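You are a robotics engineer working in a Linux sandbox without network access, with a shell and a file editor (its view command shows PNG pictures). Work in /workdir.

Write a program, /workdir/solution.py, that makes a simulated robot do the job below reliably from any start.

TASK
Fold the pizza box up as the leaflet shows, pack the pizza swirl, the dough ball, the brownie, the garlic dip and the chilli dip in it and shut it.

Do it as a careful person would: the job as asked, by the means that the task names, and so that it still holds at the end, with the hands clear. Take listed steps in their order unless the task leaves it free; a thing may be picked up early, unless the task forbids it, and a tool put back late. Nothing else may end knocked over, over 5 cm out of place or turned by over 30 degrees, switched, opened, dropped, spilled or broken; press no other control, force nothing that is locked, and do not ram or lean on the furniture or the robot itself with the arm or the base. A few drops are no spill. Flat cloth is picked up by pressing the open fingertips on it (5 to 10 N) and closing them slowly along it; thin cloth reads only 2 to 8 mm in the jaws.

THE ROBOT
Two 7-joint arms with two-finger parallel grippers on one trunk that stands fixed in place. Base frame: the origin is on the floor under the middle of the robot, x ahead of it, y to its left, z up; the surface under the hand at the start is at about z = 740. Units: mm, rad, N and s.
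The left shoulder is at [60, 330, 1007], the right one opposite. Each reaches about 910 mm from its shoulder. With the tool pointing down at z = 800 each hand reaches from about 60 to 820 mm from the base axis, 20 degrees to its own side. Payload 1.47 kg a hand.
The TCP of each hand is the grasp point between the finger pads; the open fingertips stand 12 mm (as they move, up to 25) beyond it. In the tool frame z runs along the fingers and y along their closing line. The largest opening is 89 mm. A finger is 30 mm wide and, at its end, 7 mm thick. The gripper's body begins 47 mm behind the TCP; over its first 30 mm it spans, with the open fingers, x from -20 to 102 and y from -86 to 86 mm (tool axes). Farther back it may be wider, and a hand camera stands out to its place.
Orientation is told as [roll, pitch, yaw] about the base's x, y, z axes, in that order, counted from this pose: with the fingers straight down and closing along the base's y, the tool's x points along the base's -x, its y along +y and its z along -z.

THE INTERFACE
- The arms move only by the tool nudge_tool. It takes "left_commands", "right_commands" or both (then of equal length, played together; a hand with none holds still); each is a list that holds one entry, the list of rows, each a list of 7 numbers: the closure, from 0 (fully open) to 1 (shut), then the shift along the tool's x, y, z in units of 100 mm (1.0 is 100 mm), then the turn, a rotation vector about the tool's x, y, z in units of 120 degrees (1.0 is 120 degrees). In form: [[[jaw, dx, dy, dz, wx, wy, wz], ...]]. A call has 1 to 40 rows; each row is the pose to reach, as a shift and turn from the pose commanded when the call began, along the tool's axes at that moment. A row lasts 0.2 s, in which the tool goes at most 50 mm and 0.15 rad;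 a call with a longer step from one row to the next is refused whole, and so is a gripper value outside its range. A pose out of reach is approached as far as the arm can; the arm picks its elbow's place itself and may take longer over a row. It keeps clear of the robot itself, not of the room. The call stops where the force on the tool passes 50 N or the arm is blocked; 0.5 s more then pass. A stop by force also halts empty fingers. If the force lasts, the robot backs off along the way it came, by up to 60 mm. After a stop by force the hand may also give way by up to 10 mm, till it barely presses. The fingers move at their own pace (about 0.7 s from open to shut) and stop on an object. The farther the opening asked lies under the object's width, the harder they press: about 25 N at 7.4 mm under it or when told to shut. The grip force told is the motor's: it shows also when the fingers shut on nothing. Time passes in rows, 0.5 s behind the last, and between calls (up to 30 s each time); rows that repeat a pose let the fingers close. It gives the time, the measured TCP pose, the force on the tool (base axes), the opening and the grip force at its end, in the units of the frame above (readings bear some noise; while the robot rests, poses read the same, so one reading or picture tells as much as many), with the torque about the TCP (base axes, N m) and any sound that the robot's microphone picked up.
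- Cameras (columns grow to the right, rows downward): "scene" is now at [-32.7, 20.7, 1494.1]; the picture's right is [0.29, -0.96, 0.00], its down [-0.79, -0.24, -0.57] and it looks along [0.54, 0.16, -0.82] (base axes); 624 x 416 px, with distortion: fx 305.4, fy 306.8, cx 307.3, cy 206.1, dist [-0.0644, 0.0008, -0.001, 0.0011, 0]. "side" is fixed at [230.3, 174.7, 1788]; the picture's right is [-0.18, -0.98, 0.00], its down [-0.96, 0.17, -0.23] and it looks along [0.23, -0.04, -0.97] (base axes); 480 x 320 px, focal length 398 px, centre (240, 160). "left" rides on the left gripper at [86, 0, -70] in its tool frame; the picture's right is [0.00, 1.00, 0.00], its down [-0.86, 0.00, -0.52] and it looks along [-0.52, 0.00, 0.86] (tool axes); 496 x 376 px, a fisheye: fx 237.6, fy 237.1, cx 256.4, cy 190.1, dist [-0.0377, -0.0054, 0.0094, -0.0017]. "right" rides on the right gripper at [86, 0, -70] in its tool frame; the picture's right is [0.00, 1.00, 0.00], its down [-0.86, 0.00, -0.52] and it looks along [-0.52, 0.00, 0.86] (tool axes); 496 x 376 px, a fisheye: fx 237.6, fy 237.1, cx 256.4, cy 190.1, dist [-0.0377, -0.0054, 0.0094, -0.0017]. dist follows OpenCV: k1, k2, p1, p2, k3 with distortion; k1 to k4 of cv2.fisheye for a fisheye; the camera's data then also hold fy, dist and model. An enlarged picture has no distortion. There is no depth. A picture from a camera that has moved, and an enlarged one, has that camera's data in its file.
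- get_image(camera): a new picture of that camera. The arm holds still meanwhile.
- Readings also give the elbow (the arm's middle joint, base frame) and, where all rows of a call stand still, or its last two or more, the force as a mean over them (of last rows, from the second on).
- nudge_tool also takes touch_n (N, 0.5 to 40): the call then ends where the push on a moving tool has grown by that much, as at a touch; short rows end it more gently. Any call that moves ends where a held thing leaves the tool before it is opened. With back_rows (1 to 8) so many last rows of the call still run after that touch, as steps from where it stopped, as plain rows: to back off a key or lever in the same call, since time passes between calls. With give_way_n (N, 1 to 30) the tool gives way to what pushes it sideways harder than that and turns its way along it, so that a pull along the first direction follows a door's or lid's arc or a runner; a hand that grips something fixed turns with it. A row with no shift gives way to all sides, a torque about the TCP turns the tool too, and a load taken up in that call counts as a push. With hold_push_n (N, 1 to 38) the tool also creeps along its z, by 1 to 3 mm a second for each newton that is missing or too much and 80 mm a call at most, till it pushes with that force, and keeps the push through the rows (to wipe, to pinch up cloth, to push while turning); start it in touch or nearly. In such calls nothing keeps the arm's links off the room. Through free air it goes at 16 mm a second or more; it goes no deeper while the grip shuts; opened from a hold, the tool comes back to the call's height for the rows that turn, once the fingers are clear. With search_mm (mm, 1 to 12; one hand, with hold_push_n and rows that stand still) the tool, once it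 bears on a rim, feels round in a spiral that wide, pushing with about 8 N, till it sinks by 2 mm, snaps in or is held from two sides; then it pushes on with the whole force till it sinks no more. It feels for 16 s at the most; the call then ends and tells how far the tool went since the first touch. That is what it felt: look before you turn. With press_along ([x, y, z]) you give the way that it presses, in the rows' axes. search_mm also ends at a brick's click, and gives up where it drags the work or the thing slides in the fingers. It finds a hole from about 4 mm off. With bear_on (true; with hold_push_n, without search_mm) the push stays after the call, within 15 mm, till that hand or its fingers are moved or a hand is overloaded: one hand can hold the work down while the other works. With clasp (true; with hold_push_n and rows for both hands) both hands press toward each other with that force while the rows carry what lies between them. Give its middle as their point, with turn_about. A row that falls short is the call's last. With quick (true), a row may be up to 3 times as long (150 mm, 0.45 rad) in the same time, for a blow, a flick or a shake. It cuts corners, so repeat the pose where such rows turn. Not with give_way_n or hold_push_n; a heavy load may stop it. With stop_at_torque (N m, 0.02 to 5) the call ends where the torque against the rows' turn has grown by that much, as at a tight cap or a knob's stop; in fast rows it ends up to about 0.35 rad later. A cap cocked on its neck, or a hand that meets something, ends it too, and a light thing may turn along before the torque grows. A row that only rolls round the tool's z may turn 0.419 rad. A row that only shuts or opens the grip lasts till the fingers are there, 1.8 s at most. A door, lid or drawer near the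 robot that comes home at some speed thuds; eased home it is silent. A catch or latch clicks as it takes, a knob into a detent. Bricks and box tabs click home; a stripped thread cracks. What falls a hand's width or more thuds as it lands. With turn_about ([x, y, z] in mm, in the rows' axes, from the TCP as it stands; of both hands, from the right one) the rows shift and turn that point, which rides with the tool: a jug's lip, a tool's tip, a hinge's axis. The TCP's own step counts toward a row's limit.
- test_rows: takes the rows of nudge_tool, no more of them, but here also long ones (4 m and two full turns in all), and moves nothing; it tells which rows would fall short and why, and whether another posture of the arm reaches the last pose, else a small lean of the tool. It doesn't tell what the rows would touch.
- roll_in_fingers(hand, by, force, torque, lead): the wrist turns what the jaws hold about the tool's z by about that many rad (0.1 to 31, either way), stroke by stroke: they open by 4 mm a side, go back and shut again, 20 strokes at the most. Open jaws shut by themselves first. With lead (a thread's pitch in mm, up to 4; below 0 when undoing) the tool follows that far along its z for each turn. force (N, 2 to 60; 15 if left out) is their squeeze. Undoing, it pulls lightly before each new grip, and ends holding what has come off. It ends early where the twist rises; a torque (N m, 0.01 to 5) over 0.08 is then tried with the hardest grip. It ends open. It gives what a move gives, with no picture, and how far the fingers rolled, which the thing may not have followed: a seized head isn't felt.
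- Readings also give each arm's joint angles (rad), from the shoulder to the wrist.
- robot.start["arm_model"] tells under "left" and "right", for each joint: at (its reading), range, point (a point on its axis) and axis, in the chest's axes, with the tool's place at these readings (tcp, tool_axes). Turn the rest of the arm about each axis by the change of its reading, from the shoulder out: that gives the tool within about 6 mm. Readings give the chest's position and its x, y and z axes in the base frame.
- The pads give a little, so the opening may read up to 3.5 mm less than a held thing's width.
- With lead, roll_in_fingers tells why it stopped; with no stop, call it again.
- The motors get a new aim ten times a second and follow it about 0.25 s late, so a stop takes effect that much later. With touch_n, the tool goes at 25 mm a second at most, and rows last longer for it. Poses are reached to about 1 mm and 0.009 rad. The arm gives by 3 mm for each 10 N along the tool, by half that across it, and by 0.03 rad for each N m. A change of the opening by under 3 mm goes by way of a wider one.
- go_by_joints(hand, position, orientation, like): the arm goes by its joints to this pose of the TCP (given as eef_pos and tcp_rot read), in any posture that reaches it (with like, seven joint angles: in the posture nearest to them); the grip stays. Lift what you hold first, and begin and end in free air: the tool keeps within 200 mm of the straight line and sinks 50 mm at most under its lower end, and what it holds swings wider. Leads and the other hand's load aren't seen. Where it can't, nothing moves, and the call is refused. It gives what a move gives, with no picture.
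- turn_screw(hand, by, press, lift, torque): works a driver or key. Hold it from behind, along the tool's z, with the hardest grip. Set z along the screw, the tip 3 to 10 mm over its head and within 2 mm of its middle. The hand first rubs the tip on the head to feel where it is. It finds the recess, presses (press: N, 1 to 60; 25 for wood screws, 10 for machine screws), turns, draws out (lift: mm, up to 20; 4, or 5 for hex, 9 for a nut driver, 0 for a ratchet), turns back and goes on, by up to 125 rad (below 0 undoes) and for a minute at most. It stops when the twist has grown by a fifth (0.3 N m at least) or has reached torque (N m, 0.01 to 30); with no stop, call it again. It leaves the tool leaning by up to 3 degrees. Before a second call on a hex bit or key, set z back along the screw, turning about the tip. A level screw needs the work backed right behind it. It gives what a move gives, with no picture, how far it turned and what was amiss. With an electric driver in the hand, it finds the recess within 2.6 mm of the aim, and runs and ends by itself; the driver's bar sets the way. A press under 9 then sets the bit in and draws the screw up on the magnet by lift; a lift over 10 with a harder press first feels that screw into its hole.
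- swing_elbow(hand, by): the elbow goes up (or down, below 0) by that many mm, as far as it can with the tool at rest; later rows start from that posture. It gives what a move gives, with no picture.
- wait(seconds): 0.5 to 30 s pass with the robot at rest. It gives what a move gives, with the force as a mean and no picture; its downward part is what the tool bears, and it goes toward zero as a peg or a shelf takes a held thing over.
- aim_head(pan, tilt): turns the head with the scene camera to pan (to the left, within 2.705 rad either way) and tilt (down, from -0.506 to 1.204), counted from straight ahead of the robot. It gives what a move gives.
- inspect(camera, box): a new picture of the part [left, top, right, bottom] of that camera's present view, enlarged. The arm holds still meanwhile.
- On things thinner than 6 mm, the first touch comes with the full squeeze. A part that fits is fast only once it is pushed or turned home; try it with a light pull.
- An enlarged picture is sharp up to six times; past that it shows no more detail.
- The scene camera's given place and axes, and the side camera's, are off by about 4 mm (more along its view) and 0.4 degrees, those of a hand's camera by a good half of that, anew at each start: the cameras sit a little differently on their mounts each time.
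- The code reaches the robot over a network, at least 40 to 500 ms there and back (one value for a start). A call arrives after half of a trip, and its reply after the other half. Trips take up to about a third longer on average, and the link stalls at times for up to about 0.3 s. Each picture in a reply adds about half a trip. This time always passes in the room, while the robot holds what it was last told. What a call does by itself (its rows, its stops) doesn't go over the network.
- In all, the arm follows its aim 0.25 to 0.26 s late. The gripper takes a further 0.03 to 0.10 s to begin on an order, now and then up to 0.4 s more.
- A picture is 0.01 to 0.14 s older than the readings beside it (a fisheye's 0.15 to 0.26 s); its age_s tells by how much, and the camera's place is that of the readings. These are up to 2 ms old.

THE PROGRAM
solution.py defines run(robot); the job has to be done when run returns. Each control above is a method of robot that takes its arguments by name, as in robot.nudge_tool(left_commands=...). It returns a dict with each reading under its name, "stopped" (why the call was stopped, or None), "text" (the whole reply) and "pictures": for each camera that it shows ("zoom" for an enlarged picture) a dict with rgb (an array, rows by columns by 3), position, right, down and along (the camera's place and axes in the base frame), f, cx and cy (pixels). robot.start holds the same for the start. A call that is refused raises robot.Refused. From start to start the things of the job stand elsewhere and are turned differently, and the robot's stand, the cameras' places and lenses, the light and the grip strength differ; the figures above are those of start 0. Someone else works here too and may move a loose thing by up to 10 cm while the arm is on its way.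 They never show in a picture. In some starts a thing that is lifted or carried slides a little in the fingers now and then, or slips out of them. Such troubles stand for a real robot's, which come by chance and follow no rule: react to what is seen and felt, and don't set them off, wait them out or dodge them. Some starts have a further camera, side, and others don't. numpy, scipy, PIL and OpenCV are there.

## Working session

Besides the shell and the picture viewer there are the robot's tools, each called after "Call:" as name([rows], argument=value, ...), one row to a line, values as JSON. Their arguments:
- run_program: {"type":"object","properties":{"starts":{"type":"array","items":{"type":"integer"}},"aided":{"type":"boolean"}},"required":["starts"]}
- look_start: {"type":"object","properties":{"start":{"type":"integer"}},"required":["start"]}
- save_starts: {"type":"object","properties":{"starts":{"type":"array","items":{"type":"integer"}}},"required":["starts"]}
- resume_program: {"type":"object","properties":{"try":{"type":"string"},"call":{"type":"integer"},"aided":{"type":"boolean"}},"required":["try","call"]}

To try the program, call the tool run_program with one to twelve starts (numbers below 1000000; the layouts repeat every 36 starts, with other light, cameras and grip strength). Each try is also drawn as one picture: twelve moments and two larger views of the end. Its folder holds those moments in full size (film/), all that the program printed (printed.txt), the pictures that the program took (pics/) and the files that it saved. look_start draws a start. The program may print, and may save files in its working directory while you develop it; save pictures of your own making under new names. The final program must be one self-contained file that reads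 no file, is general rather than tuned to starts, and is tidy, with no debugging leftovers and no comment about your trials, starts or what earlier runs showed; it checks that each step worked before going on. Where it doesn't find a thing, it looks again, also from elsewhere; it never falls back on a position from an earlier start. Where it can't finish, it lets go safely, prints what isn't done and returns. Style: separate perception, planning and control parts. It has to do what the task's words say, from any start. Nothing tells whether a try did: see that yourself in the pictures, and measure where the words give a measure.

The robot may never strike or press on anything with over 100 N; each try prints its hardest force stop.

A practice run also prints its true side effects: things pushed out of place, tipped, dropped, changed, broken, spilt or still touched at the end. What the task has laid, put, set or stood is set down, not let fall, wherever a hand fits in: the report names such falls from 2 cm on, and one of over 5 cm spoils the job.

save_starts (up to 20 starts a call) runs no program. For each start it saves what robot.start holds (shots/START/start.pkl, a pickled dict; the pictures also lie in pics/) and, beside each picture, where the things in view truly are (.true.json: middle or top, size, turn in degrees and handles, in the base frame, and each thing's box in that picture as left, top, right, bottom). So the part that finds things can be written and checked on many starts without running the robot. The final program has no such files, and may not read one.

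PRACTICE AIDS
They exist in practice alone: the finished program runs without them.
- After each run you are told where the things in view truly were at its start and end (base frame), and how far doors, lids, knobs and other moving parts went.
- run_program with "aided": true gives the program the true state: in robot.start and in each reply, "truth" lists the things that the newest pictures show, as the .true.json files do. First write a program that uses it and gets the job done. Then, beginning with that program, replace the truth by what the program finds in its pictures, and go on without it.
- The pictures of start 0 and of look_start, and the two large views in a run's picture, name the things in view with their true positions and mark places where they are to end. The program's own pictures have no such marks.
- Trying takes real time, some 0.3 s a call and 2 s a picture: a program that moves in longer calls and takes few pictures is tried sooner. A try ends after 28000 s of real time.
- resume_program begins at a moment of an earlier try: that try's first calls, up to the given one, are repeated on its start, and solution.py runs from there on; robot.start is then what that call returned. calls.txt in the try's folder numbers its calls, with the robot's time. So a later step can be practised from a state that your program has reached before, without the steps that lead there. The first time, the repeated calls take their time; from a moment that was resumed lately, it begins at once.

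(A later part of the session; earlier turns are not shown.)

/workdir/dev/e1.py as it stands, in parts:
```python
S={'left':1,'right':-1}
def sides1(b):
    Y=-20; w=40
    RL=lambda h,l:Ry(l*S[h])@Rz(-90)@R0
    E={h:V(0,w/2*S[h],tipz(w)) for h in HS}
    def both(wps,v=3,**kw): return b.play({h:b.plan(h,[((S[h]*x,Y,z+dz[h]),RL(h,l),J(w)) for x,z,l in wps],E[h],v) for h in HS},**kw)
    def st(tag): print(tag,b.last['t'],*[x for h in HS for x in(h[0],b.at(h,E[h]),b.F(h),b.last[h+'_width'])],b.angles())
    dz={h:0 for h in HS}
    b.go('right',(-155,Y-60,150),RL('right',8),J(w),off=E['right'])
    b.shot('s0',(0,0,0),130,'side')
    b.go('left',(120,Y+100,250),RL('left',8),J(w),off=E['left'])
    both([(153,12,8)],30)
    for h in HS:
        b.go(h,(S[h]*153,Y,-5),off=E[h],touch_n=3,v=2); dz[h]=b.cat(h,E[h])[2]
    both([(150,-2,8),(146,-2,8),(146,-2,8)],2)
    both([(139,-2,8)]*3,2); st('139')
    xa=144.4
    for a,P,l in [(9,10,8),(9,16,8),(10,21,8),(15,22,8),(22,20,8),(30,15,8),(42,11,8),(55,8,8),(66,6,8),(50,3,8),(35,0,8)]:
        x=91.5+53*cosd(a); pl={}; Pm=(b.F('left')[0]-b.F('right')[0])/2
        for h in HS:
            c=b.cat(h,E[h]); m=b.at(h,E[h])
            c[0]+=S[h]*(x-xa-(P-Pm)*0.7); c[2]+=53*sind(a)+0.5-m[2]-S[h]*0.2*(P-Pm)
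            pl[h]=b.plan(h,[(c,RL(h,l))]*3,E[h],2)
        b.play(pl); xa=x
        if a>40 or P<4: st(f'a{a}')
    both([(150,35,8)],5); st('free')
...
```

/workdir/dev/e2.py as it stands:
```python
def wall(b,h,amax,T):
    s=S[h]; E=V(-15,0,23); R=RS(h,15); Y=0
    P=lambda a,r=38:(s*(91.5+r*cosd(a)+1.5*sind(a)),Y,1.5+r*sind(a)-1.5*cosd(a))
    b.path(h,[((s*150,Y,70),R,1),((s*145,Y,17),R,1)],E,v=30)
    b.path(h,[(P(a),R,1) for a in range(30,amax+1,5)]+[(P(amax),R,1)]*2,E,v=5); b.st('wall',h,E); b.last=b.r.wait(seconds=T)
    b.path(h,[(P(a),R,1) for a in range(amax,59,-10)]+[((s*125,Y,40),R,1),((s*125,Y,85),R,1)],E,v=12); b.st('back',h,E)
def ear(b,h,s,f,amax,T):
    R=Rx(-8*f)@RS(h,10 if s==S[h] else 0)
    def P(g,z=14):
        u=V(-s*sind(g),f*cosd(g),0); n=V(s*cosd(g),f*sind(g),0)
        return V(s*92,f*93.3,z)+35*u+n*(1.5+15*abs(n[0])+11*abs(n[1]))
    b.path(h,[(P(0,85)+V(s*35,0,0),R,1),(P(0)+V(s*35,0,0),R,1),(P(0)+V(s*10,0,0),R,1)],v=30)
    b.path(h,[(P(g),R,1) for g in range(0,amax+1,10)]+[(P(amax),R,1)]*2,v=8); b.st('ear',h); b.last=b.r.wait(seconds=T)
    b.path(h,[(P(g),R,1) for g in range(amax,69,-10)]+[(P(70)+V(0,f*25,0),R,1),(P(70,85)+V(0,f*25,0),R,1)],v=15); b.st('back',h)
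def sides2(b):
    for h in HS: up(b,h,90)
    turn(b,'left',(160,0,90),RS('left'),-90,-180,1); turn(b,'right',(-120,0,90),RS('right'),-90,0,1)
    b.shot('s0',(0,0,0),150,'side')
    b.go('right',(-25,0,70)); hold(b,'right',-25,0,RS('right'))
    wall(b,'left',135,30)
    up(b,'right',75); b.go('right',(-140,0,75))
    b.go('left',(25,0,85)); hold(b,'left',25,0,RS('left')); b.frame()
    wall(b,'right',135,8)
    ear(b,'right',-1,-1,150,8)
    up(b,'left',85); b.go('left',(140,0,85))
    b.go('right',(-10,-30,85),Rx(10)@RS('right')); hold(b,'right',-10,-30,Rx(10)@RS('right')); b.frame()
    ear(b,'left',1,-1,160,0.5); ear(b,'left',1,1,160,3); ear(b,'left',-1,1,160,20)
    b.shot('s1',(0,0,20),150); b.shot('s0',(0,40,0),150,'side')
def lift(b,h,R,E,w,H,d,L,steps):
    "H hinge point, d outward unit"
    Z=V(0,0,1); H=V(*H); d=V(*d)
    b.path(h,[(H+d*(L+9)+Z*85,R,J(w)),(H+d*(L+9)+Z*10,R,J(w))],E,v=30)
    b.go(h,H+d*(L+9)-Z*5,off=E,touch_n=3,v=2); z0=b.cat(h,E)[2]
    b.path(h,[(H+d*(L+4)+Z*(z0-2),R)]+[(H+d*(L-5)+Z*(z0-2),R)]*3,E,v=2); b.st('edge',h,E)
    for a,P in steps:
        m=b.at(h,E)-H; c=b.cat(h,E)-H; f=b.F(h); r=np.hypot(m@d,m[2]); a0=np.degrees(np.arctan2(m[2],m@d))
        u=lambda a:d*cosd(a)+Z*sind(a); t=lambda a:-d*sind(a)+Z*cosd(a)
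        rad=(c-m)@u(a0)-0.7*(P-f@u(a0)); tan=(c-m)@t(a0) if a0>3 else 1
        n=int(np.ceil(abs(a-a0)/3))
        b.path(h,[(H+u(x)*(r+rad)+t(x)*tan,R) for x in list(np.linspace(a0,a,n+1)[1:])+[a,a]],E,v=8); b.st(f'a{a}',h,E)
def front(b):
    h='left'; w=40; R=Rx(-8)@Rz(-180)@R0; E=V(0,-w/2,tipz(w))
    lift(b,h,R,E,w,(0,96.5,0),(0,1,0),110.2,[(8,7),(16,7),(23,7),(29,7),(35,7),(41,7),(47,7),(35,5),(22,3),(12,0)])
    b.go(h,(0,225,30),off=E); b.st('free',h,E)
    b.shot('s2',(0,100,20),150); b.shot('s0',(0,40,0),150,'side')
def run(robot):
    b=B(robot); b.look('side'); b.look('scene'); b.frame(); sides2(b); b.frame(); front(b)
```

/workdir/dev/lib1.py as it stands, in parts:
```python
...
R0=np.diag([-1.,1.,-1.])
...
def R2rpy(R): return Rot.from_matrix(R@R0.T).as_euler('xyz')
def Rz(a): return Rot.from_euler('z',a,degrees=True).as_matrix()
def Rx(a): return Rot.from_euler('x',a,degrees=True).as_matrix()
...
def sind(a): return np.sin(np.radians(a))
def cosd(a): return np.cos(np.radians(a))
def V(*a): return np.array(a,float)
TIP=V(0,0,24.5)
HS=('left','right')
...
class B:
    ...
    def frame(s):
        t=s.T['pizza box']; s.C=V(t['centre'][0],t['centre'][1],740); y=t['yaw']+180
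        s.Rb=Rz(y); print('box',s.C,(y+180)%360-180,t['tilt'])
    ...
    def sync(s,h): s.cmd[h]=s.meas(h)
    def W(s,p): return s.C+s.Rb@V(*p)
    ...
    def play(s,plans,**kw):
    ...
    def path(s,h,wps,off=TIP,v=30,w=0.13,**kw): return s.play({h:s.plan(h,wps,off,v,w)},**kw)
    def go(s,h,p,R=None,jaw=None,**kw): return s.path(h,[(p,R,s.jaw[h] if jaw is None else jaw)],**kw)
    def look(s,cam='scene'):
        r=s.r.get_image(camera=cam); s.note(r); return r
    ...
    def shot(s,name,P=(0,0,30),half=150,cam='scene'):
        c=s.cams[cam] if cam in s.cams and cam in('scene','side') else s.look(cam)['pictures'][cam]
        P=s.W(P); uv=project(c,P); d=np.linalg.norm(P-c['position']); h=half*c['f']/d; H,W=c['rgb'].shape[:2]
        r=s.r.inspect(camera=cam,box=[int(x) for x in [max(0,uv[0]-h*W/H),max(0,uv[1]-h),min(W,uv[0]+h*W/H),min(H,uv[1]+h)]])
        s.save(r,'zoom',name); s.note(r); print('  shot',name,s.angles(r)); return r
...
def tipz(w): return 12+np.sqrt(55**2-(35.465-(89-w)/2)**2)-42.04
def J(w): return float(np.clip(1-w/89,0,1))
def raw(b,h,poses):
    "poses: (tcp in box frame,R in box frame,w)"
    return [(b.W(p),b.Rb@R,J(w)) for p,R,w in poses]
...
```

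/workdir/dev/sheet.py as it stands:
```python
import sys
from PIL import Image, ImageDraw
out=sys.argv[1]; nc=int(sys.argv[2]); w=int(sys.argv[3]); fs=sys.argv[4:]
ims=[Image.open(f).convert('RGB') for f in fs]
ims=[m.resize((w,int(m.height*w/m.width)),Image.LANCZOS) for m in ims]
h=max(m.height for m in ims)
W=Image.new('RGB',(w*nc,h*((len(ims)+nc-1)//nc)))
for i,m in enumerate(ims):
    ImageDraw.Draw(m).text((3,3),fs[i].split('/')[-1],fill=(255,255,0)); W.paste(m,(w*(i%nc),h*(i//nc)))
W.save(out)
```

View /workdir/lay0.png

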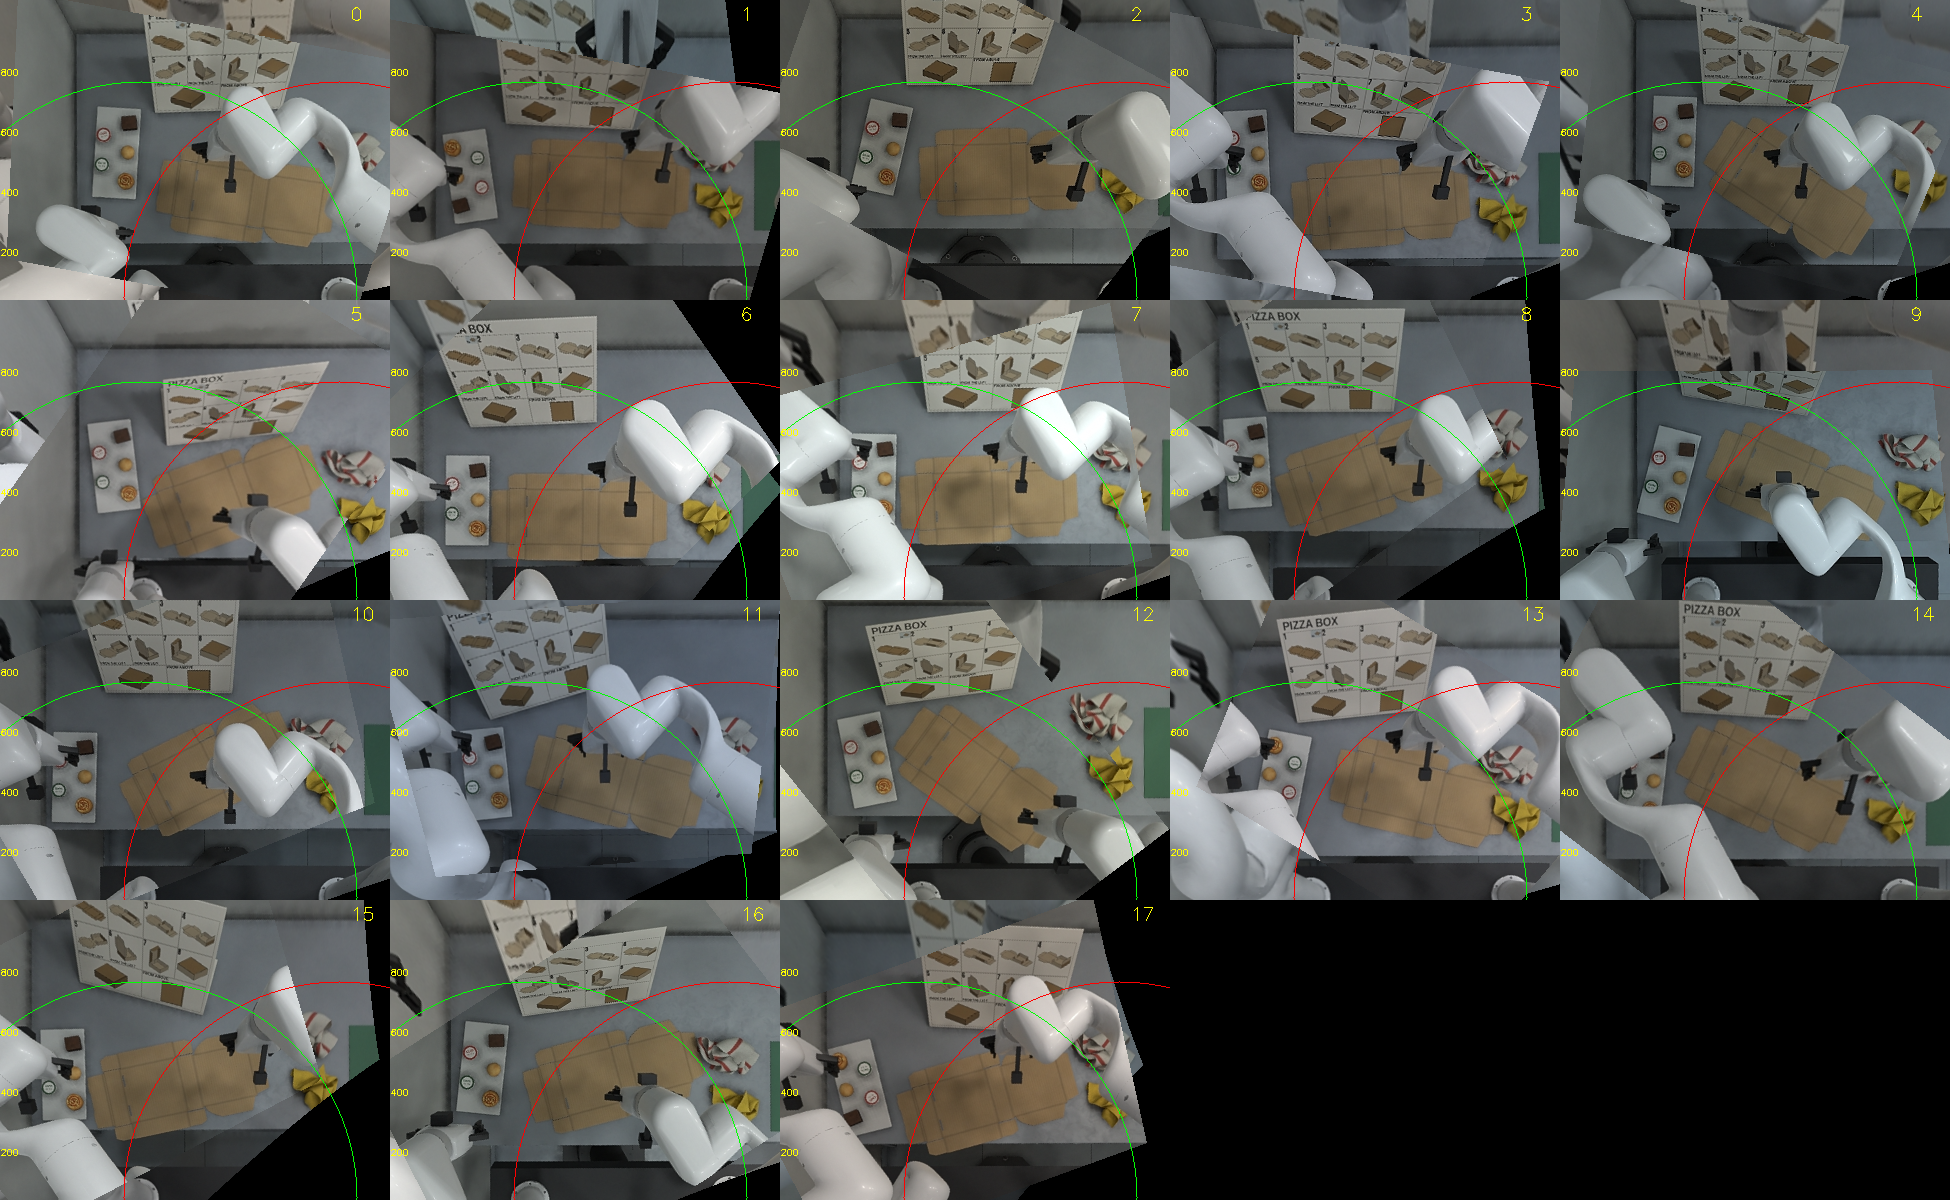

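View /workdir/lay1.png

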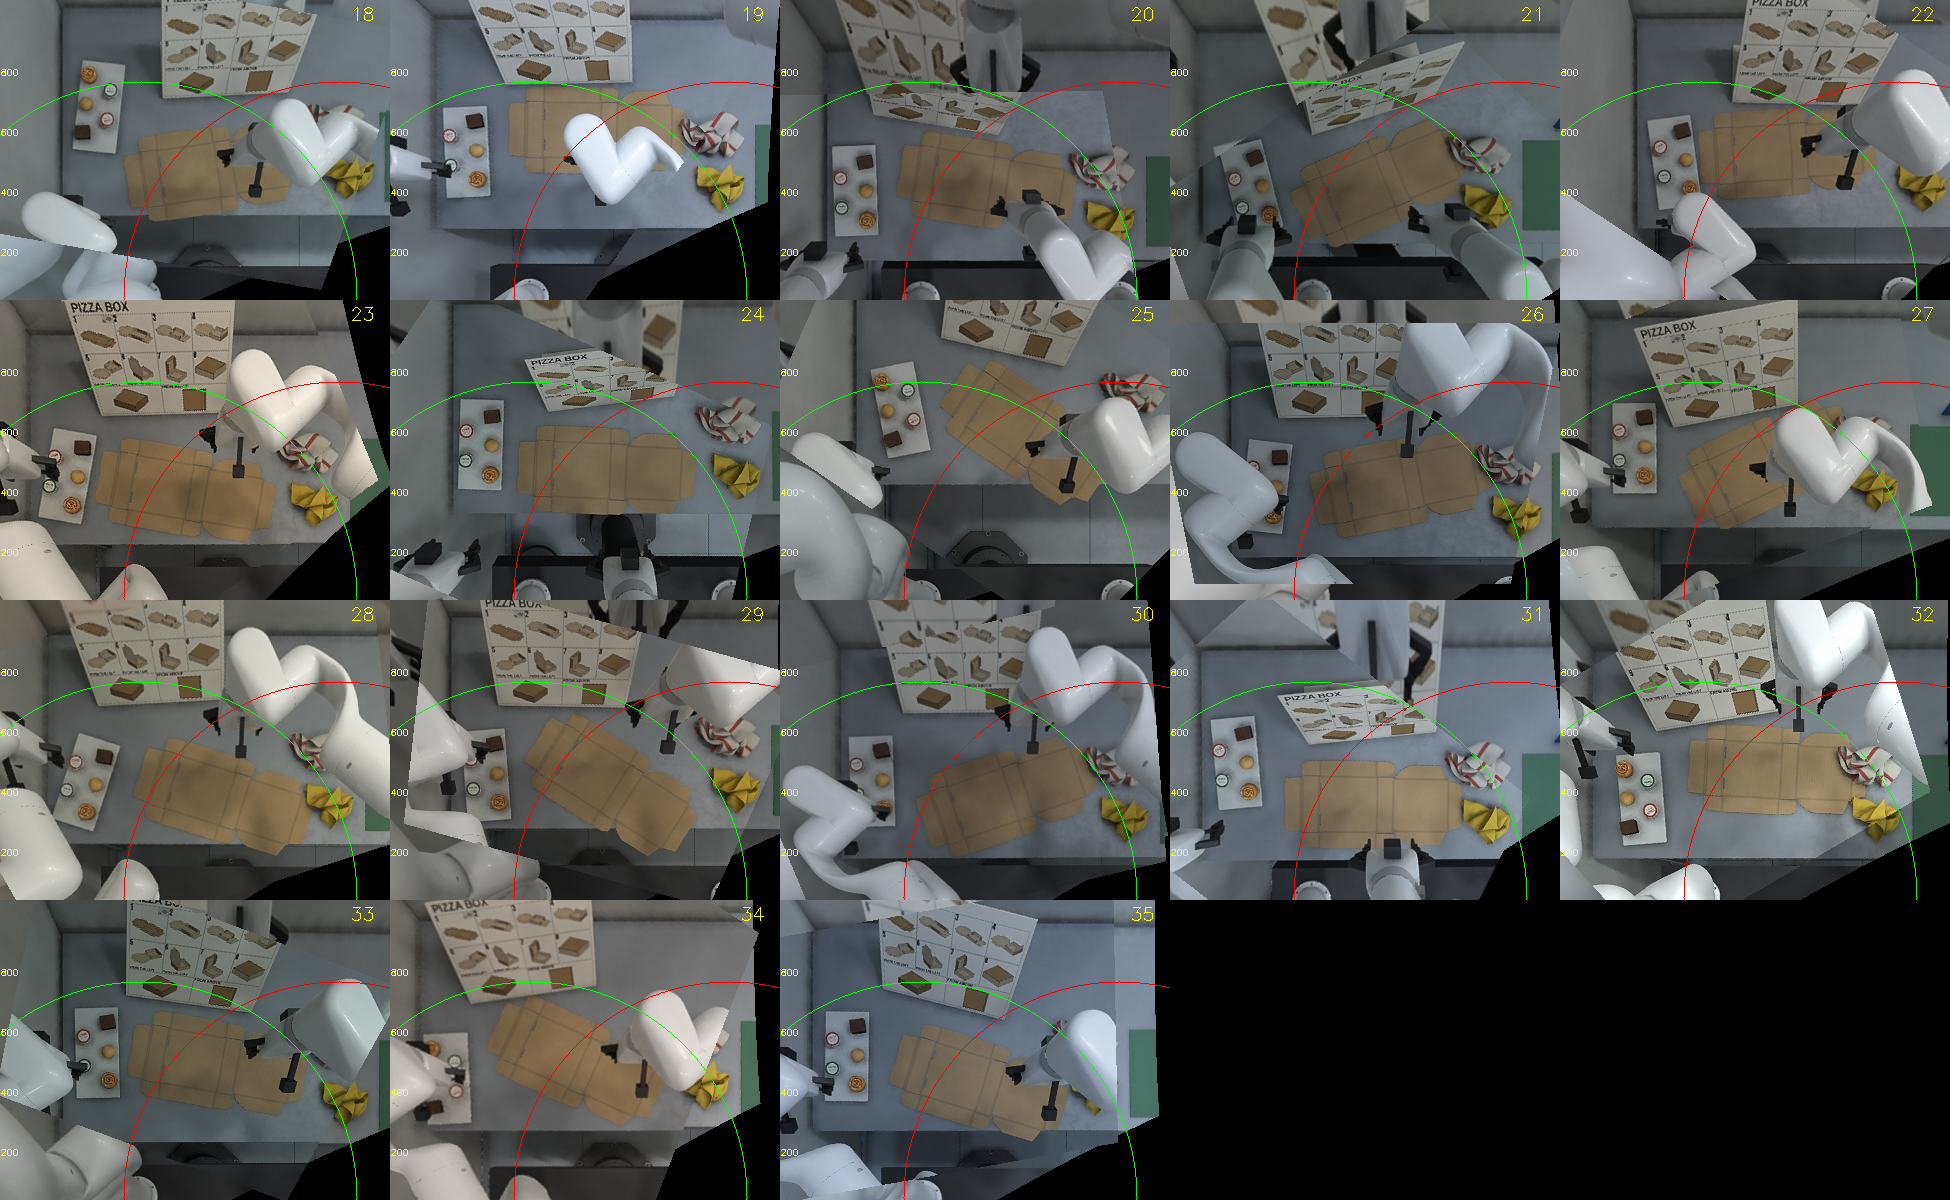

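```bash
cd /workdir; cat >> dev/lib1.py <<'EOF'
class Arm:
    def __init__(s,start,h):
        m=start['arm_model'][h]; s.h=h; s.q0=V(*m['at']); s.ax=np.array(m['axis']); s.ax/=np.linalg.norm(s.ax,axis=1)[:,None]
        c=V(*start['chest position']); s.pt=np.array(m['point'])+c; s.p0=V(*m['tcp'])+c; s.R0=np.array(m['tool_axes']).T; s.rng=np.array(m['range'])
    def fk(s,q):
        R=np.eye(3); t=np.zeros(3); ax=[]; pt=[]
        for i in range(7):
            a=R@s.ax[i]; p=R@s.pt[i]+t; ax.append(a); pt.append(p)
            Q=Rot.from_rotvec(a*(q[i]-s.q0[i])).as_matrix(); R=Q@R; t=Q@(t-p)+p
        return R@s.p0+t,R@s.R0,np.array(ax),np.array(pt)
    def jac(s,q):
        p,R,ax,pt=s.fk(q); return np.vstack([np.cross(ax,p-pt).T,ax.T])
    def ik(s,p,R,j3=0):
        az=np.arctan2(p[1]-s.pt[0][1],p[0]-s.pt[0][0]); sg=s.ax[0][2]
        q=V(az*sg,0.2,j3,1.4,0,1.2,0)
        Rq=s.fk(q)[1]; q[6]=Rot.from_matrix(Rq.T@R).as_rotvec()[2]*np.sign(s.fk(q)[2][6]@Rq[:,2])
        for _ in range(60):
            pq,Rq,_,_=s.fk(q); e=np.r_[p-pq,200*Rot.from_matrix(R@Rq.T).as_rotvec()]; Jm=s.jac(q); Jm[3:]*=200; Jm[:,2]=0
            d=Jm.T@np.linalg.solve(Jm@Jm.T+25*np.eye(6),e); q=np.clip(q+d/max(1,np.abs(d).max()/0.3),*s.rng.T)
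        return q,np.linalg.norm(e)
def home(b,h,p,R,j3=0):
    a=Arm(b.r.start,h); R=b.Rb@R; P=b.W(p)-R@TIP; q,e=a.ik(P,R,j3)
    b.last=b.r.go_by_joints(hand=h,position=[float(x) for x in P],orientation=[float(x) for x in R2rpy(R)],like=[float(x) for x in q]); b.sync(h)
    print('home',h,np.degrees(q),round(e,1),np.degrees(b.last[h+'_joint angles']),b.last['stopped'])
def jo(b): print('   q',*[np.degrees(b.last[h+'_joint angles']).round() for h in HS])
EOF
python - <<'EOF'
import sys; sys.path.insert(0,'/workdir/dev')
from lib1 import *
st=pickle.load(open('/workdir/shots/2/start.pkl','rb'))
for h in HS:
    a=Arm(st,h); print(a.fk(V(*st[h+'_joint angles']))[0],st[h+'_eef_pos'])
    for P,y in [((600,130,900),-90),((300,130,900),-90),((400,100,770),-180),((400,100,770),0)]:
        q,e=a.ik(V(*P),Rz(y)@R0); print(h,P,y,np.degrees(q),e)
EOF
python - <<'EOF'
s=open('/workdir/dev/e1.py').read()
s1=s[s.index('def sides1'):s.index('def sides2')]
s1=s1.replace("""    b.go('right',(-155,Y-60,150),RL('right',8),J(w),off=E['right'])
""","""    home(b,'right',(-155,Y-60,170),RL('right',8))
""").replace("""    b.go('left',(120,Y+100,250),RL('left',8),J(w),off=E['left'])
""","""    home(b,'left',(120,Y+100,220),RL('left',8))
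""").replace("if a>40 or P<4: st(f'a{a}')","if a==66: st(f'a{a}'); jo(b)")
s=open('/workdir/dev/e2.py').read()
s=s1+s
s=s.replace("wall(b,'left',135,30)","wall(b,'left',135,9)").replace("ear(b,'left',1,-1,160,0.5); ear(b,'left',1,1,160,3); ear(b,'left',-1,1,160,20)","ear(b,'left',1,-1,155,5); ear(b,'left',1,1,155,5); ear(b,'left',-1,1,155,5)")
s=s.replace("b.st('ear',h);","b.st('ear',h); jo(b);").replace("b.st('back',h)","pass").replace("; b.st('back',h,E)","")
s=s.replace("rad=(c-m)@u(a0)-0.7*(P-f@u(a0));","rad=(c-m)@u(a0)-(0.4*(P-f@u(a0)) if a0>2 else 0);")
s=s.replace("[(8,7),(16,7)","[(4,7),(9,7),(16,7)")
s=s.replace("b.look('side'); b.look('scene'); b.frame(); sides2(b)","b.frame(); sides1(b); b.frame(); sides2(b)")
open('/workdir/dev/e2.py','w').write(s)
EOF
cd /workdir; cat dev/lib1.py dev/e2.py > solution.py
```

```text
[ 377.6  517.3 1077.5] [377.8, 517.7, 1077.7]
left (600, 130, 900) -90 [ 20.3  23.6   0.   96.9  -0.   59.4 110.3] 4.4626385273053846e-13
left (300, 130, 900) -90 [ 39.8 -26.3   0.  153.7   0.   52.7 129.8] 2.6478364104085525e-13
left (400, 100, 770) -180 [ 34.   11.    0.  141.5  -0.   27.5  34. ] 7.060246760949568e-13
left (400, 100, 770) 0 [  34.    11.     0.   141.5   -0.    27.5 -146. ] 2.0925678715823529e-13
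[ 462.4    8.9 1067.5] [462.7, 9.2, 1067.2]
right (600, 130, 900) -90 [ 40.4  66.6   0.   24.4  -0.   89.  -49.6] 8.928256355030353e-06
right (300, 130, 900) -90 [ 62.5  13.2   0.  111.8  -0.   54.9 -27.5] 2.934399583775535e-13
right (400, 100, 770) -180 [ 51.7  30.7   0.  109.8  -0.   39.5  51.7] 4.1678277461225177e-13
right (400, 100, 770) 0 [  51.7   30.7    0.   109.8   -0.    39.5 -128.3] 5.816948423305498e-13
```

Call:
run_program(starts=[2], aided=true)

```text
start 2: the program ran to its end; ended at 207 s after 84 calls; force stops 0; side effects: pizza box is still touched; picture: runs/024_start2/film.png
truly, at the start (base frame, mm): pizza box middle [477.0, 122.0, 741.0], turned -178.0 degrees; pizza swirl middle [456.0, 439.0, 761.0], turned 77.0 degrees; pizza box inside top [477.0, 121.0, 743.0], turned -178.0 degrees; dough ball middle [549.0, 418.0, 764.0], turned 117.0 degrees; brownie middle [642.0, 397.0, 760.0], turned 85.0 degrees; garlic dip middle [519.0, 504.0, 762.0], turned -103.0 degrees; chilli dip middle [613.0, 483.0, 762.0], turned -83.0 degrees; pizza box back wall middle [481.0, -1.0, 741.0], turned to -0.0 degrees (shut 90.0, open 0.0); pizza box right back ear middle [363.0, -4.0, 741.0], turned to 0.0 degrees (shut 90.0, open 0.0); pizza box lid middle [484.0, -119.0, 741.0], turned to 0.0 degrees (shut 90.0, open 0.0); pizza box left back ear middle [599.0, 3.0, 741.0], turned to 0.0 degrees (shut 90.0, open 0.0); pizza box right side middle [359.0, 119.0, 741.0], turned to 0.0 degrees (shut 90.0, open 0.0); pizza box right lid wing middle [377.0, -126.0, 741.0], turned to 0.0 degrees (shut 90.0, open 0.0); pizza box left side middle [595.0, 126.0, 741.0], turned to 0.0 degrees (shut 90.0, open 0.0); pizza box left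 lid wing middle [592.0, -119.0, 741.0], turned to 0.0 degrees (shut 90.0, open 0.0); white serving board middle [558.0, 457.0, 745.0], turned -103.0 degrees
truly, at the end (base frame, mm): pizza box middle [484.0, 129.0, 741.0], turned -178.0 degrees; pizza swirl middle [456.0, 439.0, 761.0], turned 77.0 degrees; pizza box inside top [484.0, 128.0, 743.0], turned -178.0 degrees; dough ball middle [549.0, 418.0, 764.0], turned 117.0 degrees; brownie middle [642.0, 397.0, 760.0], turned 85.0 degrees; garlic dip middle [519.0, 504.0, 762.0], turned -103.0 degrees; chilli dip middle [613.0, 483.0, 762.0], turned -83.0 degrees; pizza box inner wall middle [478.0, 311.0, 754.0], turned to -0.7 degrees (shut 90.0, open 0.0); pizza box wall top middle [479.0, 282.0, 749.0], turned to 4.9 degrees (shut 90.0, open 0.0); pizza box right back ear middle [418.0, 31.0, 775.0], turned to 85.5 degrees (shut 90.0, open 0.0); pizza box right side middle [386.0, 126.0, 767.0], turned to 74.7 degrees (shut 90.0, open 0.0); pizza box back wall middle [489.0, 6.0, 741.0], turned to 0.1 degrees (shut 90.0, open 0.0); pizza box front wall middle [480.0, 252.0, 745.0], turned to 7.0 degrees (shut 90.0, open 0.0); pizza box left back ear middle [558.0, 36.0, 774.0], turned to 84.7 degrees (shut 90.0, open 0.0); pizza box left side middle [582.0, 133.0, 767.0], turned to 75.6 degrees (shut 90.0, open 0.0); pizza box left front ear middle [551.0, 227.0, 774.0], turned to 86.3 degrees (shut 90.0, open 0.0)
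truly, parts that move: pizza box back wall turns from 90 (shut) to 0 (open) degrees: -0 at the start, -1.1 to 0.1 on the way, 0.1 at the end; pizza box right back ear turns from 90 (shut) to 0 (open) degrees: 0 at the start, 0 to 145 on the way, 85.5 at the end; pizza box lid turns from 90 (shut) to 0 (open) degrees: 0 at the start, -0.1 to 0 on the way, -0.1 at the end; pizza box left back ear turns from 90 (shut) to 0 (open) degrees: 0 at the start, -2.3 to 146.6 on the way, 84.7 at the end; pizza box right side turns from 90 (shut) to 0 (open) degrees: 0 at the start, 0 to 130.9 on the way, 74.7 at the end; pizza box right lid wing turns from 90 (shut) to 0 (open) degrees: 0 at the start, 0 to 0 on the way, 0 at the end; pizza box left side turns from 90 (shut) to 0 (open) degrees: 0 at the start, 0 to 135.5 on the way, 75.6 at the end; pizza box left lid wing turns from 90 (shut) to 0 (open) degrees: 0 at the start, 0 to 0 on the way, 0 at the end
-1 Lfe=-1 Ls=80 Rbe=86 Rs=74 @482,127,741 y2 t0
box [482. 127. 740.] 2.0 0
ear t=137.1 l [ 59.  -69.8  14. ] F [-1.1 -0.5  0.6] | Lbe=147 Ls=77 Rbe=86 Rs=74 @483,128,741 y2 t0
   q [21. 41. 11. 90. -9. 63. 38.] [  37.   31.    9.  117.  -27.   16. -113.]
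ear t=155.5 l [59.3 70.  14.8] F [-0.9  1.1  0.2] | Lbe=85 Lfe=148 Ls=77 Rbe=86 Rs=74 @484,129,741 y2 t0
   q [ -0.  27.  12. 114.   6.  48.   8.] [  37.   32.    9.  116.  -27.   15. -113.]
ear t=172.5 l [-58.3  70.9  14.7] F [ 0.1  0.5 -0.6] | Lbe=85 Ls=76 Rbe=86 Rfe=149 Rs=75 @484,129,741 y2 t0
   q [  1.   5.  17. 149.  14.  24.   7.] [  37.   32.    9.  116.  -27.   15. -113.]
  shot s1 Lbe=85 Ls=76 Rbe=86 Rfe=87 Rs=75 @484,129,741 y2 t0
  shot s0 Lbe=85 Ls=76 Rbe=86 Rfe=87 Rs=75 @484,129,741 y2 t0
box [484. 129. 740.] 2.0 0
edge t=188.7 l [  1.5 206.5   1. ] F [-1.5  7.2  4.5] | Lbe=85 Lfe=86 Rbe=86 Rfe=87 Rs=75 @484,129,741 y2 t0
a4 t=190.0 l [  1.4 205.9   8.7] F [0.1 7.2 0.3] | Lbe=85 Lfe=86 Rbe=86 Rfe=87 Rs=75 f1=2 f2=2 f3=2 @484,129,741 y2 t0
a9 t=191.4 l [  1.5 204.7  16.6] F [-0.3  7.2  0.8] | Lbe=85 Lfe=86 Rbe=86 Rfe=87 Rs=75 f1=4 f2=4 f3=4 @484,129,741 y2 t0
a16 t=192.9 l [  1.5 201.2  30.1] F [0.6 5.9 1.1] | Lbe=85 Lfe=86 Rbe=86 Rfe=87 Rs=75 f1=8 f2=8 f3=7 @484,129,741 y2 t0
a23 t=194.5 l [  1.6 196.2  42.7] F [1.4 5.3 1. ] | Lbe=85 Lfe=86 Rbe=86 Rfe=87 Rs=75 f1=12 f2=11 f3=10 @484,129,741 y2 t0
a29 t=195.8 l [  1.4 191.2  51. ] F [1.  5.7 1.1] | Lbe=85 Lfe=86 Rbe=86 Rfe=87 Rs=75 f1=15 f2=14 f3=12 @484,129,741 y2 t0
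a35 t=197.4 l [  1.3 184.3  61.1] F [0.7 6.  2.2] | Lbe=85 Lfe=86 Rbe=86 Rfe=87 Rs=75 f1=20 f2=15 f3=14 @484,129,741 y2 t0
a41 t=198.9 l [  1.2 176.9  70.1] F [0.2 5.8 2.5] | Lbe=85 Lfe=86 Rbe=86 Rfe=87 Rs=75 f1=25 f2=17 f3=14 @484,129,741 y2 t0
a47 t=200.3 l [  1.4 168.7  77.1] F [-0.4  4.9  2.8] | Lbe=85 Lfe=86 Rbe=86 Rfe=87 Rs=75 f1=28 f2=20 f3=14 @484,129,741 y2 t0
a35 t=202.1 l [  1.4 182.7  61.9] F [1.  5.1 2.6] | Lbe=85 Lfe=86 Rbe=86 Rfe=87 Rs=75 f1=19 f2=19 f3=12 @484,129,741 y2 t0
a22 t=204.0 l [  1.  192.8  39.1] F [ 0.2  0.2 -0.1] | Lbe=85 Lfe=86 Rbe=86 Rfe=87 Rs=75 f1=9 f2=5 @484,129,741 y2 t0
a12 t=205.8 l [  0.5 198.   22. ] F [ 0.2  0.  -0.4] | Lbe=85 Lfe=86 Rbe=86 Rfe=87 Rs=75 f1=7 f2=5 @484,129,741 y2 t0
free t=206.7 l [  1.  225.2  30.6] F [-0.4 -0.2 -0.3] | Lbe=85 Lfe=86 Ls=76 Rbe=86 Rs=75 f1=7 f2=5 @484,129,741 y2 t0
  shot s2 Lbe=85 Lfe=86 Ls=76 Rbe=86 Rs=75 f1=7 f2=5 @484,129,741 y2 t0
  shot s0 Lbe=85 Lfe=86 Ls=76 Rbe=86 Rs=75 f1=7 f2=5 @484,129,741 y2 t0
```

```bash
cd /workdir; head -22 runs/024_start2/printed.txt | cut -c1-250; tail -26 runs/024_start2/calls.txt | paste - - - -
```

```text
box [477. 122. 740.] 2.0 0
home right [ 57.2  -4.7   0.  129.1  -8.4  51.3 -29.8] 0.0 [ 55.2  -4.7   2.1 129.1  -8.5  51.3 -29.7] None
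  shot s0  @477,122,741 y2 t0
home left [ 12.1  22.1   0.   83.8   2.   81.8 103.7] 0.0 [ 12.3  22.2  -0.2  83.7   1.9  81.9 103.6] None
139 15.6 l [143.1 -19.5   1.1] [ 7.4 -0.2  0. ] 41.1 r [-143.3  -19.7    0.9] [-6.4 -2.3  7. ] 41.6  @477,123,742 y2 t0
a66 32.0 l [112.8 -18.2  49.1] [6.7 2.1 4.4] 41.2 r [-111.1  -18.7   49.2] [-7.6 -1.1  7. ] 40.7 Ls=64 Rs=66 @477,124,741 y2 t0
   q [ 21.  32.   1.  98.   3.  57. 113.] [ 51.  22.   4. 116. -11.  38. -29.]
free 38.9 l [151.  -19.8  36.1] [-0.2 -0.8 -0.2] 40.0 r [-149.9  -20.4   35.3] [0.3 0.4 0.4] 39.5 Ls=30 Rs=27 @475,122,741 y2 t0
box [475. 122. 740.] 2.0 0
  shot s0 Ls=30 Rs=27 @475,122,741 y2 t0
hold t=52.6 r [-21.7   3.3   6.1] F [-3.8 -3.4 14.4] | Ls=30 Rs=27 @478,125,741 y2 t0
wall t=59.9 l [68.6 -0.5 31. ] F [ 6.2 -0.   2. ] | Lbe=-1 Lfe=-1 Ls=135 Rs=27 @478,126,741 y2 t0
  !! off by right 14.5 []
hold t=81.2 l [25.8 -2.3  5.9] F [-4.2  3.8 17.4] | Lbe=-1 Lfe=-1 Ls=80 Rs=27 @478,125,741 y2 t0
box [478. 125. 740.] 2.0 0
wall t=88.3 r [-66.6  -0.7  32.2] F [-3.7 -1.3  2. ] | Lbe=-1 Lfe=-1 Ls=80 Rs=130 @480,124,741 y2 t0
ear t=107.7 r [-56.7 -73.1  15.4] F [ 0.5 -0.1  0.2] | Lbe=-1 Lfe=-1 Ls=80 Rbe=145 Rs=75 @480,124,741 y2 t0
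   q [  6.  31.  18. 109.  -4.  53.  28.] [  34.   22.   11.  129.  -16.   18. -122.]
  !! off by left 13.4 []
hold t=128.8 r [ -6.6 -26.5   6.5] F [-3.8 -3.8 13.5] | Lbe=-1 Lfe=-1 Ls=80 Rbe=86 Rs=74 @482,127,741 y2 t0
box [482. 127. 740.] 2.0 0
ear t=137.1 l [ 59.  -69.8  14. ] F [-1.1 -0.5  0.6] | Lbe=147 Ls=77 Rbe=86 Rs=74 @483,128,741 y2 t0
59 155.5 s nudge_tool	60 161.0 s wait	61 164.8 s nudge_tool	62 167.6 s nudge_tool
63 172.5 s nudge_tool	64 178.1 s wait	65 181.8 s nudge_tool	66 181.9 s inspect
67 182.2 s inspect	68 184.1 s nudge_tool	69 186.1 s nudge_tool	70 188.7 s nudge_tool
71 190.0 s nudge_tool	72 191.4 s nudge_tool	73 192.9 s nudge_tool	74 194.5 s nudge_tool
75 195.8 s nudge_tool	76 197.4 s nudge_tool	77 198.9 s nudge_tool	78 200.3 s nudge_tool
79 202.1 s nudge_tool	80 204.0 s nudge_tool	81 205.8 s nudge_tool	82 206.7 s nudge_tool
83 206.8 s inspect	84 207.1 s inspect		
```

```bash
cd /workdir; cat > dev/e3.py <<'EOF'
def roll(b):
    h='left'; RR=lambda l:Rx(-l)@Rz(-180)@R0
    def rows(pts,v=8):
        "pts: (Y,z of inner pad corner, w, lean)"
        out=[]; 
        for p in pts:
            q=V(*p); n=int(max(1,np.ceil(np.linalg.norm((q-roll.q)[:3])/v),np.ceil(abs(q[3]-roll.q[3])/7)))
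            for i in range(1,n+1):
                y,z,w,l=roll.q+(q-roll.q)*i/n; R=RR(l); out.append((V(0,y,z)-R@V(0,w/2,tipz(w)),R,w))
            roll.q=q
        b.play({h:raw(b,h,out+[out[-1]]*2)}); w=b.last['left_width']
        b.st('w%.0f f%.0f'%(w,b.last['left_finger_force']),h,V(0,w/2,tipz(w))); print('   ',[l for l in b.last['text'].split('\n') if 'ound' in l or 'click' in l]) if 'click' in b.last['text'] else 0
    b.go(h,(0,232,30),RR(15),1); b.go(h,(0,232,30)); roll.q=V(232,30,0,15)
    rows([(228,3,0,15),(218,3,0,15)])
    A=lambda a,l=15:(96.5+105*cosd(a)+16,1.5+105*sind(a)-20,0,l)
    rows([A(20),A(30),A(40)]); rows([A(50),A(60),A(70,10)]); rows([A(80,5),A(90,5)])
    rows([(98,82,20,5)]); rows([(85,79,45,3)]); b.shot('s1',(0,100,30),110)
    rows([(70,73,45,0)]); rows([(60,64,45,0)]); rows([(56,54,45,0)]); b.shot('s2',(0,100,30),110)
    rows([(58,44,42,0)]); rows([(63,35,36,0)]); rows([(72,27,26,0)]); b.shot('s3',(0,100,30),110)
    rows([(81,23,17,0)]); rows([(89,21,9,0)]); rows([(93,21,0,0)])
    rows([(80,21,30,0)]); rows([(80,90,30,0)],20); b.shot('s4',(0,100,30),110)
def run(robot):
    b=B(robot); b.look('side'); b.frame(); b.shot('s0',(0,110,0),90,'side'); roll(b)
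EOF
cat dev/lib1.py dev/e3.py > solution.py
```

```text
(no output)
```

Call:
resume_program(try="024_start2", call=82, aided=true)

```text
start 2: the program ran to its end; ended at 237 s after 26 calls; force stops 0; side effects: pizza box is still touched; pizza box inner is still touched; picture: runs/025_start2/film.png
truly, at the start (base frame, mm): pizza box middle [477.0, 122.0, 741.0], turned -178.0 degrees; pizza swirl middle [456.0, 439.0, 761.0], turned 77.0 degrees; pizza box inside top [477.0, 121.0, 743.0], turned -178.0 degrees; dough ball middle [549.0, 418.0, 764.0], turned 117.0 degrees; brownie middle [642.0, 397.0, 760.0], turned 85.0 degrees; garlic dip middle [519.0, 504.0, 762.0], turned -103.0 degrees; chilli dip middle [613.0, 483.0, 762.0], turned -83.0 degrees; pizza box back wall middle [481.0, -1.0, 741.0], turned to -0.0 degrees (shut 90.0, open 0.0); pizza box right back ear middle [363.0, -4.0, 741.0], turned to 0.0 degrees (shut 90.0, open 0.0); pizza box lid middle [484.0, -119.0, 741.0], turned to 0.0 degrees (shut 90.0, open 0.0); pizza box left back ear middle [599.0, 3.0, 741.0], turned to 0.0 degrees (shut 90.0, open 0.0); pizza box right side middle [359.0, 119.0, 741.0], turned to 0.0 degrees (shut 90.0, open 0.0); pizza box right lid wing middle [377.0, -126.0, 741.0], turned to 0.0 degrees (shut 90.0, open 0.0); pizza box left side middle [595.0, 126.0, 741.0], turned to 0.0 degrees (shut 90.0, open 0.0); pizza box left lid wing middle [592.0, -119.0, 741.0], turned to 0.0 degrees (shut 90.0, open 0.0); white serving board middle [558.0, 457.0, 745.0], turned -103.0 degrees
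truly, at the end (base frame, mm): pizza box middle [491.0, 129.0, 741.0], turned -178.0 degrees; pizza swirl middle [456.0, 439.0, 761.0], turned 77.0 degrees; pizza box inside top [491.0, 128.0, 743.0], turned -178.0 degrees; dough ball middle [549.0, 418.0, 764.0], turned 117.0 degrees; brownie middle [642.0, 397.0, 760.0], turned 85.0 degrees; garlic dip middle [519.0, 504.0, 762.0], turned -103.0 degrees; chilli dip middle [613.0, 483.0, 762.0], turned -83.0 degrees; pizza box inner wall middle [488.0, 211.0, 818.0], turned to 2.8 degrees (shut 90.0, open 0.0); pizza box wall top middle [487.0, 231.0, 797.0], turned to 48.8 degrees (shut 90.0, open 0.0); pizza box right back ear middle [416.0, 33.0, 779.0], turned to 90.0 degrees (shut 90.0, open 0.0); pizza box front wall middle [487.0, 230.0, 768.0], turned to 81.5 degrees (shut 90.0, open 0.0); pizza box right side middle [387.0, 125.0, 765.0], turned to 62.1 degrees (shut 90.0, open 0.0); pizza box back wall middle [495.0, 6.0, 741.0], turned to 0.1 degrees (shut 90.0, open 0.0); pizza box right front ear middle [409.0, 218.0, 779.0], turned to 93.5 degrees (shut 90.0, open 0.0); pizza box left side middle [607.0, 134.0, 752.0], turned to 22.6 degrees (shut 90.0, open 0.0); pizza box left front ear middle [602.0, 256.0, 751.0], turned to -1.3 degrees (shut 90.0, open 0.0)
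truly, parts that move: pizza box back wall turns from 90 (shut) to 0 (open) degrees: -0 at the start, -1.1 to 0.1 on the way, 0.1 at the end; pizza box right back ear turns from 90 (shut) to 0 (open) degrees: 0 at the start, 0 to 152.4 on the way, 90 at the end; pizza box lid turns from 90 (shut) to 0 (open) degrees: 0 at the start, -0.1 to 0 on the way, -0.1 at the end; pizza box left back ear turns from 90 (shut) to 0 (open) degrees: 0 at the start, -1.4 to 0 on the way, -0.8 at the end; pizza box right side turns from 90 (shut) to 0 (open) degrees: 0 at the start, 0 to 122.2 on the way, 62.1 at the end; pizza box right lid wing turns from 90 (shut) to 0 (open) degrees: 0 at the start, 0 to 0 on the way, 0 at the end; pizza box left side turns from 90 (shut) to 0 (open) degrees: 0 at the start, 0 to 65 on the way, 22.6 at the end; pizza box left lid wing turns from 90 (shut) to 0 (open) degrees: 0 at the start, 0 to 0 on the way, 0 at the end
  -0.1] | Lfe=-1 Ls=22 Rbe=90 Rfe=92 Rs=67 f1=59 f2=11 f3=7 @490,129,741 y2 t0
w0 f23 t=215.2 l [ -0.1 112.6  86.1] F [0.4 1.4 0.7] | Lfe=-1 Ls=22 Rbe=90 Rfe=92 Rs=67 f1=82 f2=10 f3=6 @490,129,741 y2 t0
w20 f0 t=217.0 l [ 0.1 98.8 81.6] F [-0.1  1.2  0.7] | Lfe=-1 Ls=22 Rbe=90 Rfe=97 Rs=67 f1=93 f2=8 f3=5 @490,129,741 y2 t0
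w45 f0 t=218.7 l [ 0.4 85.8 79.3] F [0.5 1.5 1.6] | Lfe=-1 Ls=22 Rbe=90 Rfe=123 Rs=66 f1=100 f2=10 f3=6 @490,129,741 y2 t0
  shot s1 Lfe=-1 Ls=22 Rbe=90 Rfe=123 Rs=66 f1=100 f2=10 f3=6 @490,129,741 y2 t0
w45 f0 t=220.7 l [ 0.3 70.7 73.1] F [0.6 2.1 1.7] | Lfe=-1 Ls=22 Rbe=90 Rfe=149 Rs=64 f1=108 f2=14 f3=9 @490,129,741 y2 t0
w46 f1 t=222.1 l [ 0.5 59.  65.7] F [-0.   0.9  5.6] | Lfe=-1 Ls=22 Rbe=90 Rfe=152 Rs=61 f1=111 f2=23 f3=12 @490,129,741 y2 t0
w46 f2 t=223.4 l [ 1.3 54.  56.9] F [ 0.3 -0.5  6.5] | Lfe=-1 Ls=22 Rbe=90 Rfe=153 Rs=58 f1=113 f2=29 f3=11 @491,129,741 y2 t0
  shot s2 Lfe=-1 Ls=22 Rbe=90 Rfe=153 Rs=57 f1=113 f2=29 f3=11 @491,129,741 y2 t0
w44 f1 t=225.1 l [ 1.2 55.3 46.9] F [ 0.2 -1.   8. ] | Lfe=-1 Ls=22 Rbe=90 Rfe=156 Rs=54 f1=117 f2=26 f3=7 @491,129,741 y2 t0
w39 f1 t=226.4 l [ 0.8 60.3 38.1] F [-0.  -0.2  7. ] | Lfe=-1 Ls=22 Rbe=90 Rfe=158 Rs=52 f1=118 f2=24 f3=5 @491,129,741 y2 t0
w31 f7 t=228.3 l [ 1.  64.8 33.8] F [-4.6 -5.6 14.7] | Lfe=-1 Ls=22 Rbe=90 Rfe=136 Rs=55 f1=104 f2=49 f3=11 @491,129,741 y2 t0
  shot s3 Lfe=-1 Ls=22 Rbe=90 Rfe=136 Rs=55 f1=104 f2=49 f3=11 @491,129,741 y2 t0
  !! stopped stopped in row 4 (left hand): the held thing left the tool; the commanded pose is now the measured one
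w31 f19 t=229.9 l [ 1.2 66.8 34. ] F [-6.8 -6.4 22.1] | Lfe=-1 Ls=22 Rbe=90 Rfe=135 Rs=57 f1=101 f2=55 f3=9 @491,129,741 y2 t0
  !! stopped stopped in row 3 (left hand): the held thing left the tool; the commanded pose is now the measured one
w32 f19 t=231.0 l [ 1.7 68.5 33.6] F [-0.1 -1.8  2.2] | Lfe=-1 Ls=22 Rbe=90 Rfe=135 Rs=59 f1=98 f2=61 f3=7 @491,129,741 y2 t0
w34 f17 t=232.9 l [ 1.8 74.  29. ] F [-4.5 -2.4 17.9] | Lfe=-1 Ls=22 Rbe=90 Rfe=140 Rs=61 f1=90 f2=78 f3=4 @491,129,741 y2 t0
  !! stopped stopped in row 1 (left hand): the held thing left the tool; the commanded pose is now the measured one
w33 f18 t=234.9 l [ 1.6 74.  31.9] F [0.3 0.7 1.6] | Lfe=-1 Ls=22 Rbe=90 Rfe=137 Rs=62 f1=91 f2=72 f3=6 @491,129,741 y2 t0
w30 f0 t=237.2 l [ 1.1 79.6 89.8] F [0.1 0.1 0.9] | Lfe=-1 Ls=23 Rbe=90 Rfe=94 Rs=62 f1=82 f2=49 f3=3 @491,129,741 y2 t0
  shot s4 Lfe=-1 Ls=23 Rbe=90 Rfe=94 Rs=62 f1=82 f2=49 f3=3 @491,129,741 y2 t0
```

```bash
cd /workdir; R=runs/025_start2; python dev/sheet.py v.png 2 624 $R/s1.png $R/s2.png $R/s3.png $R/s4.png
```

```text
(no output)
```

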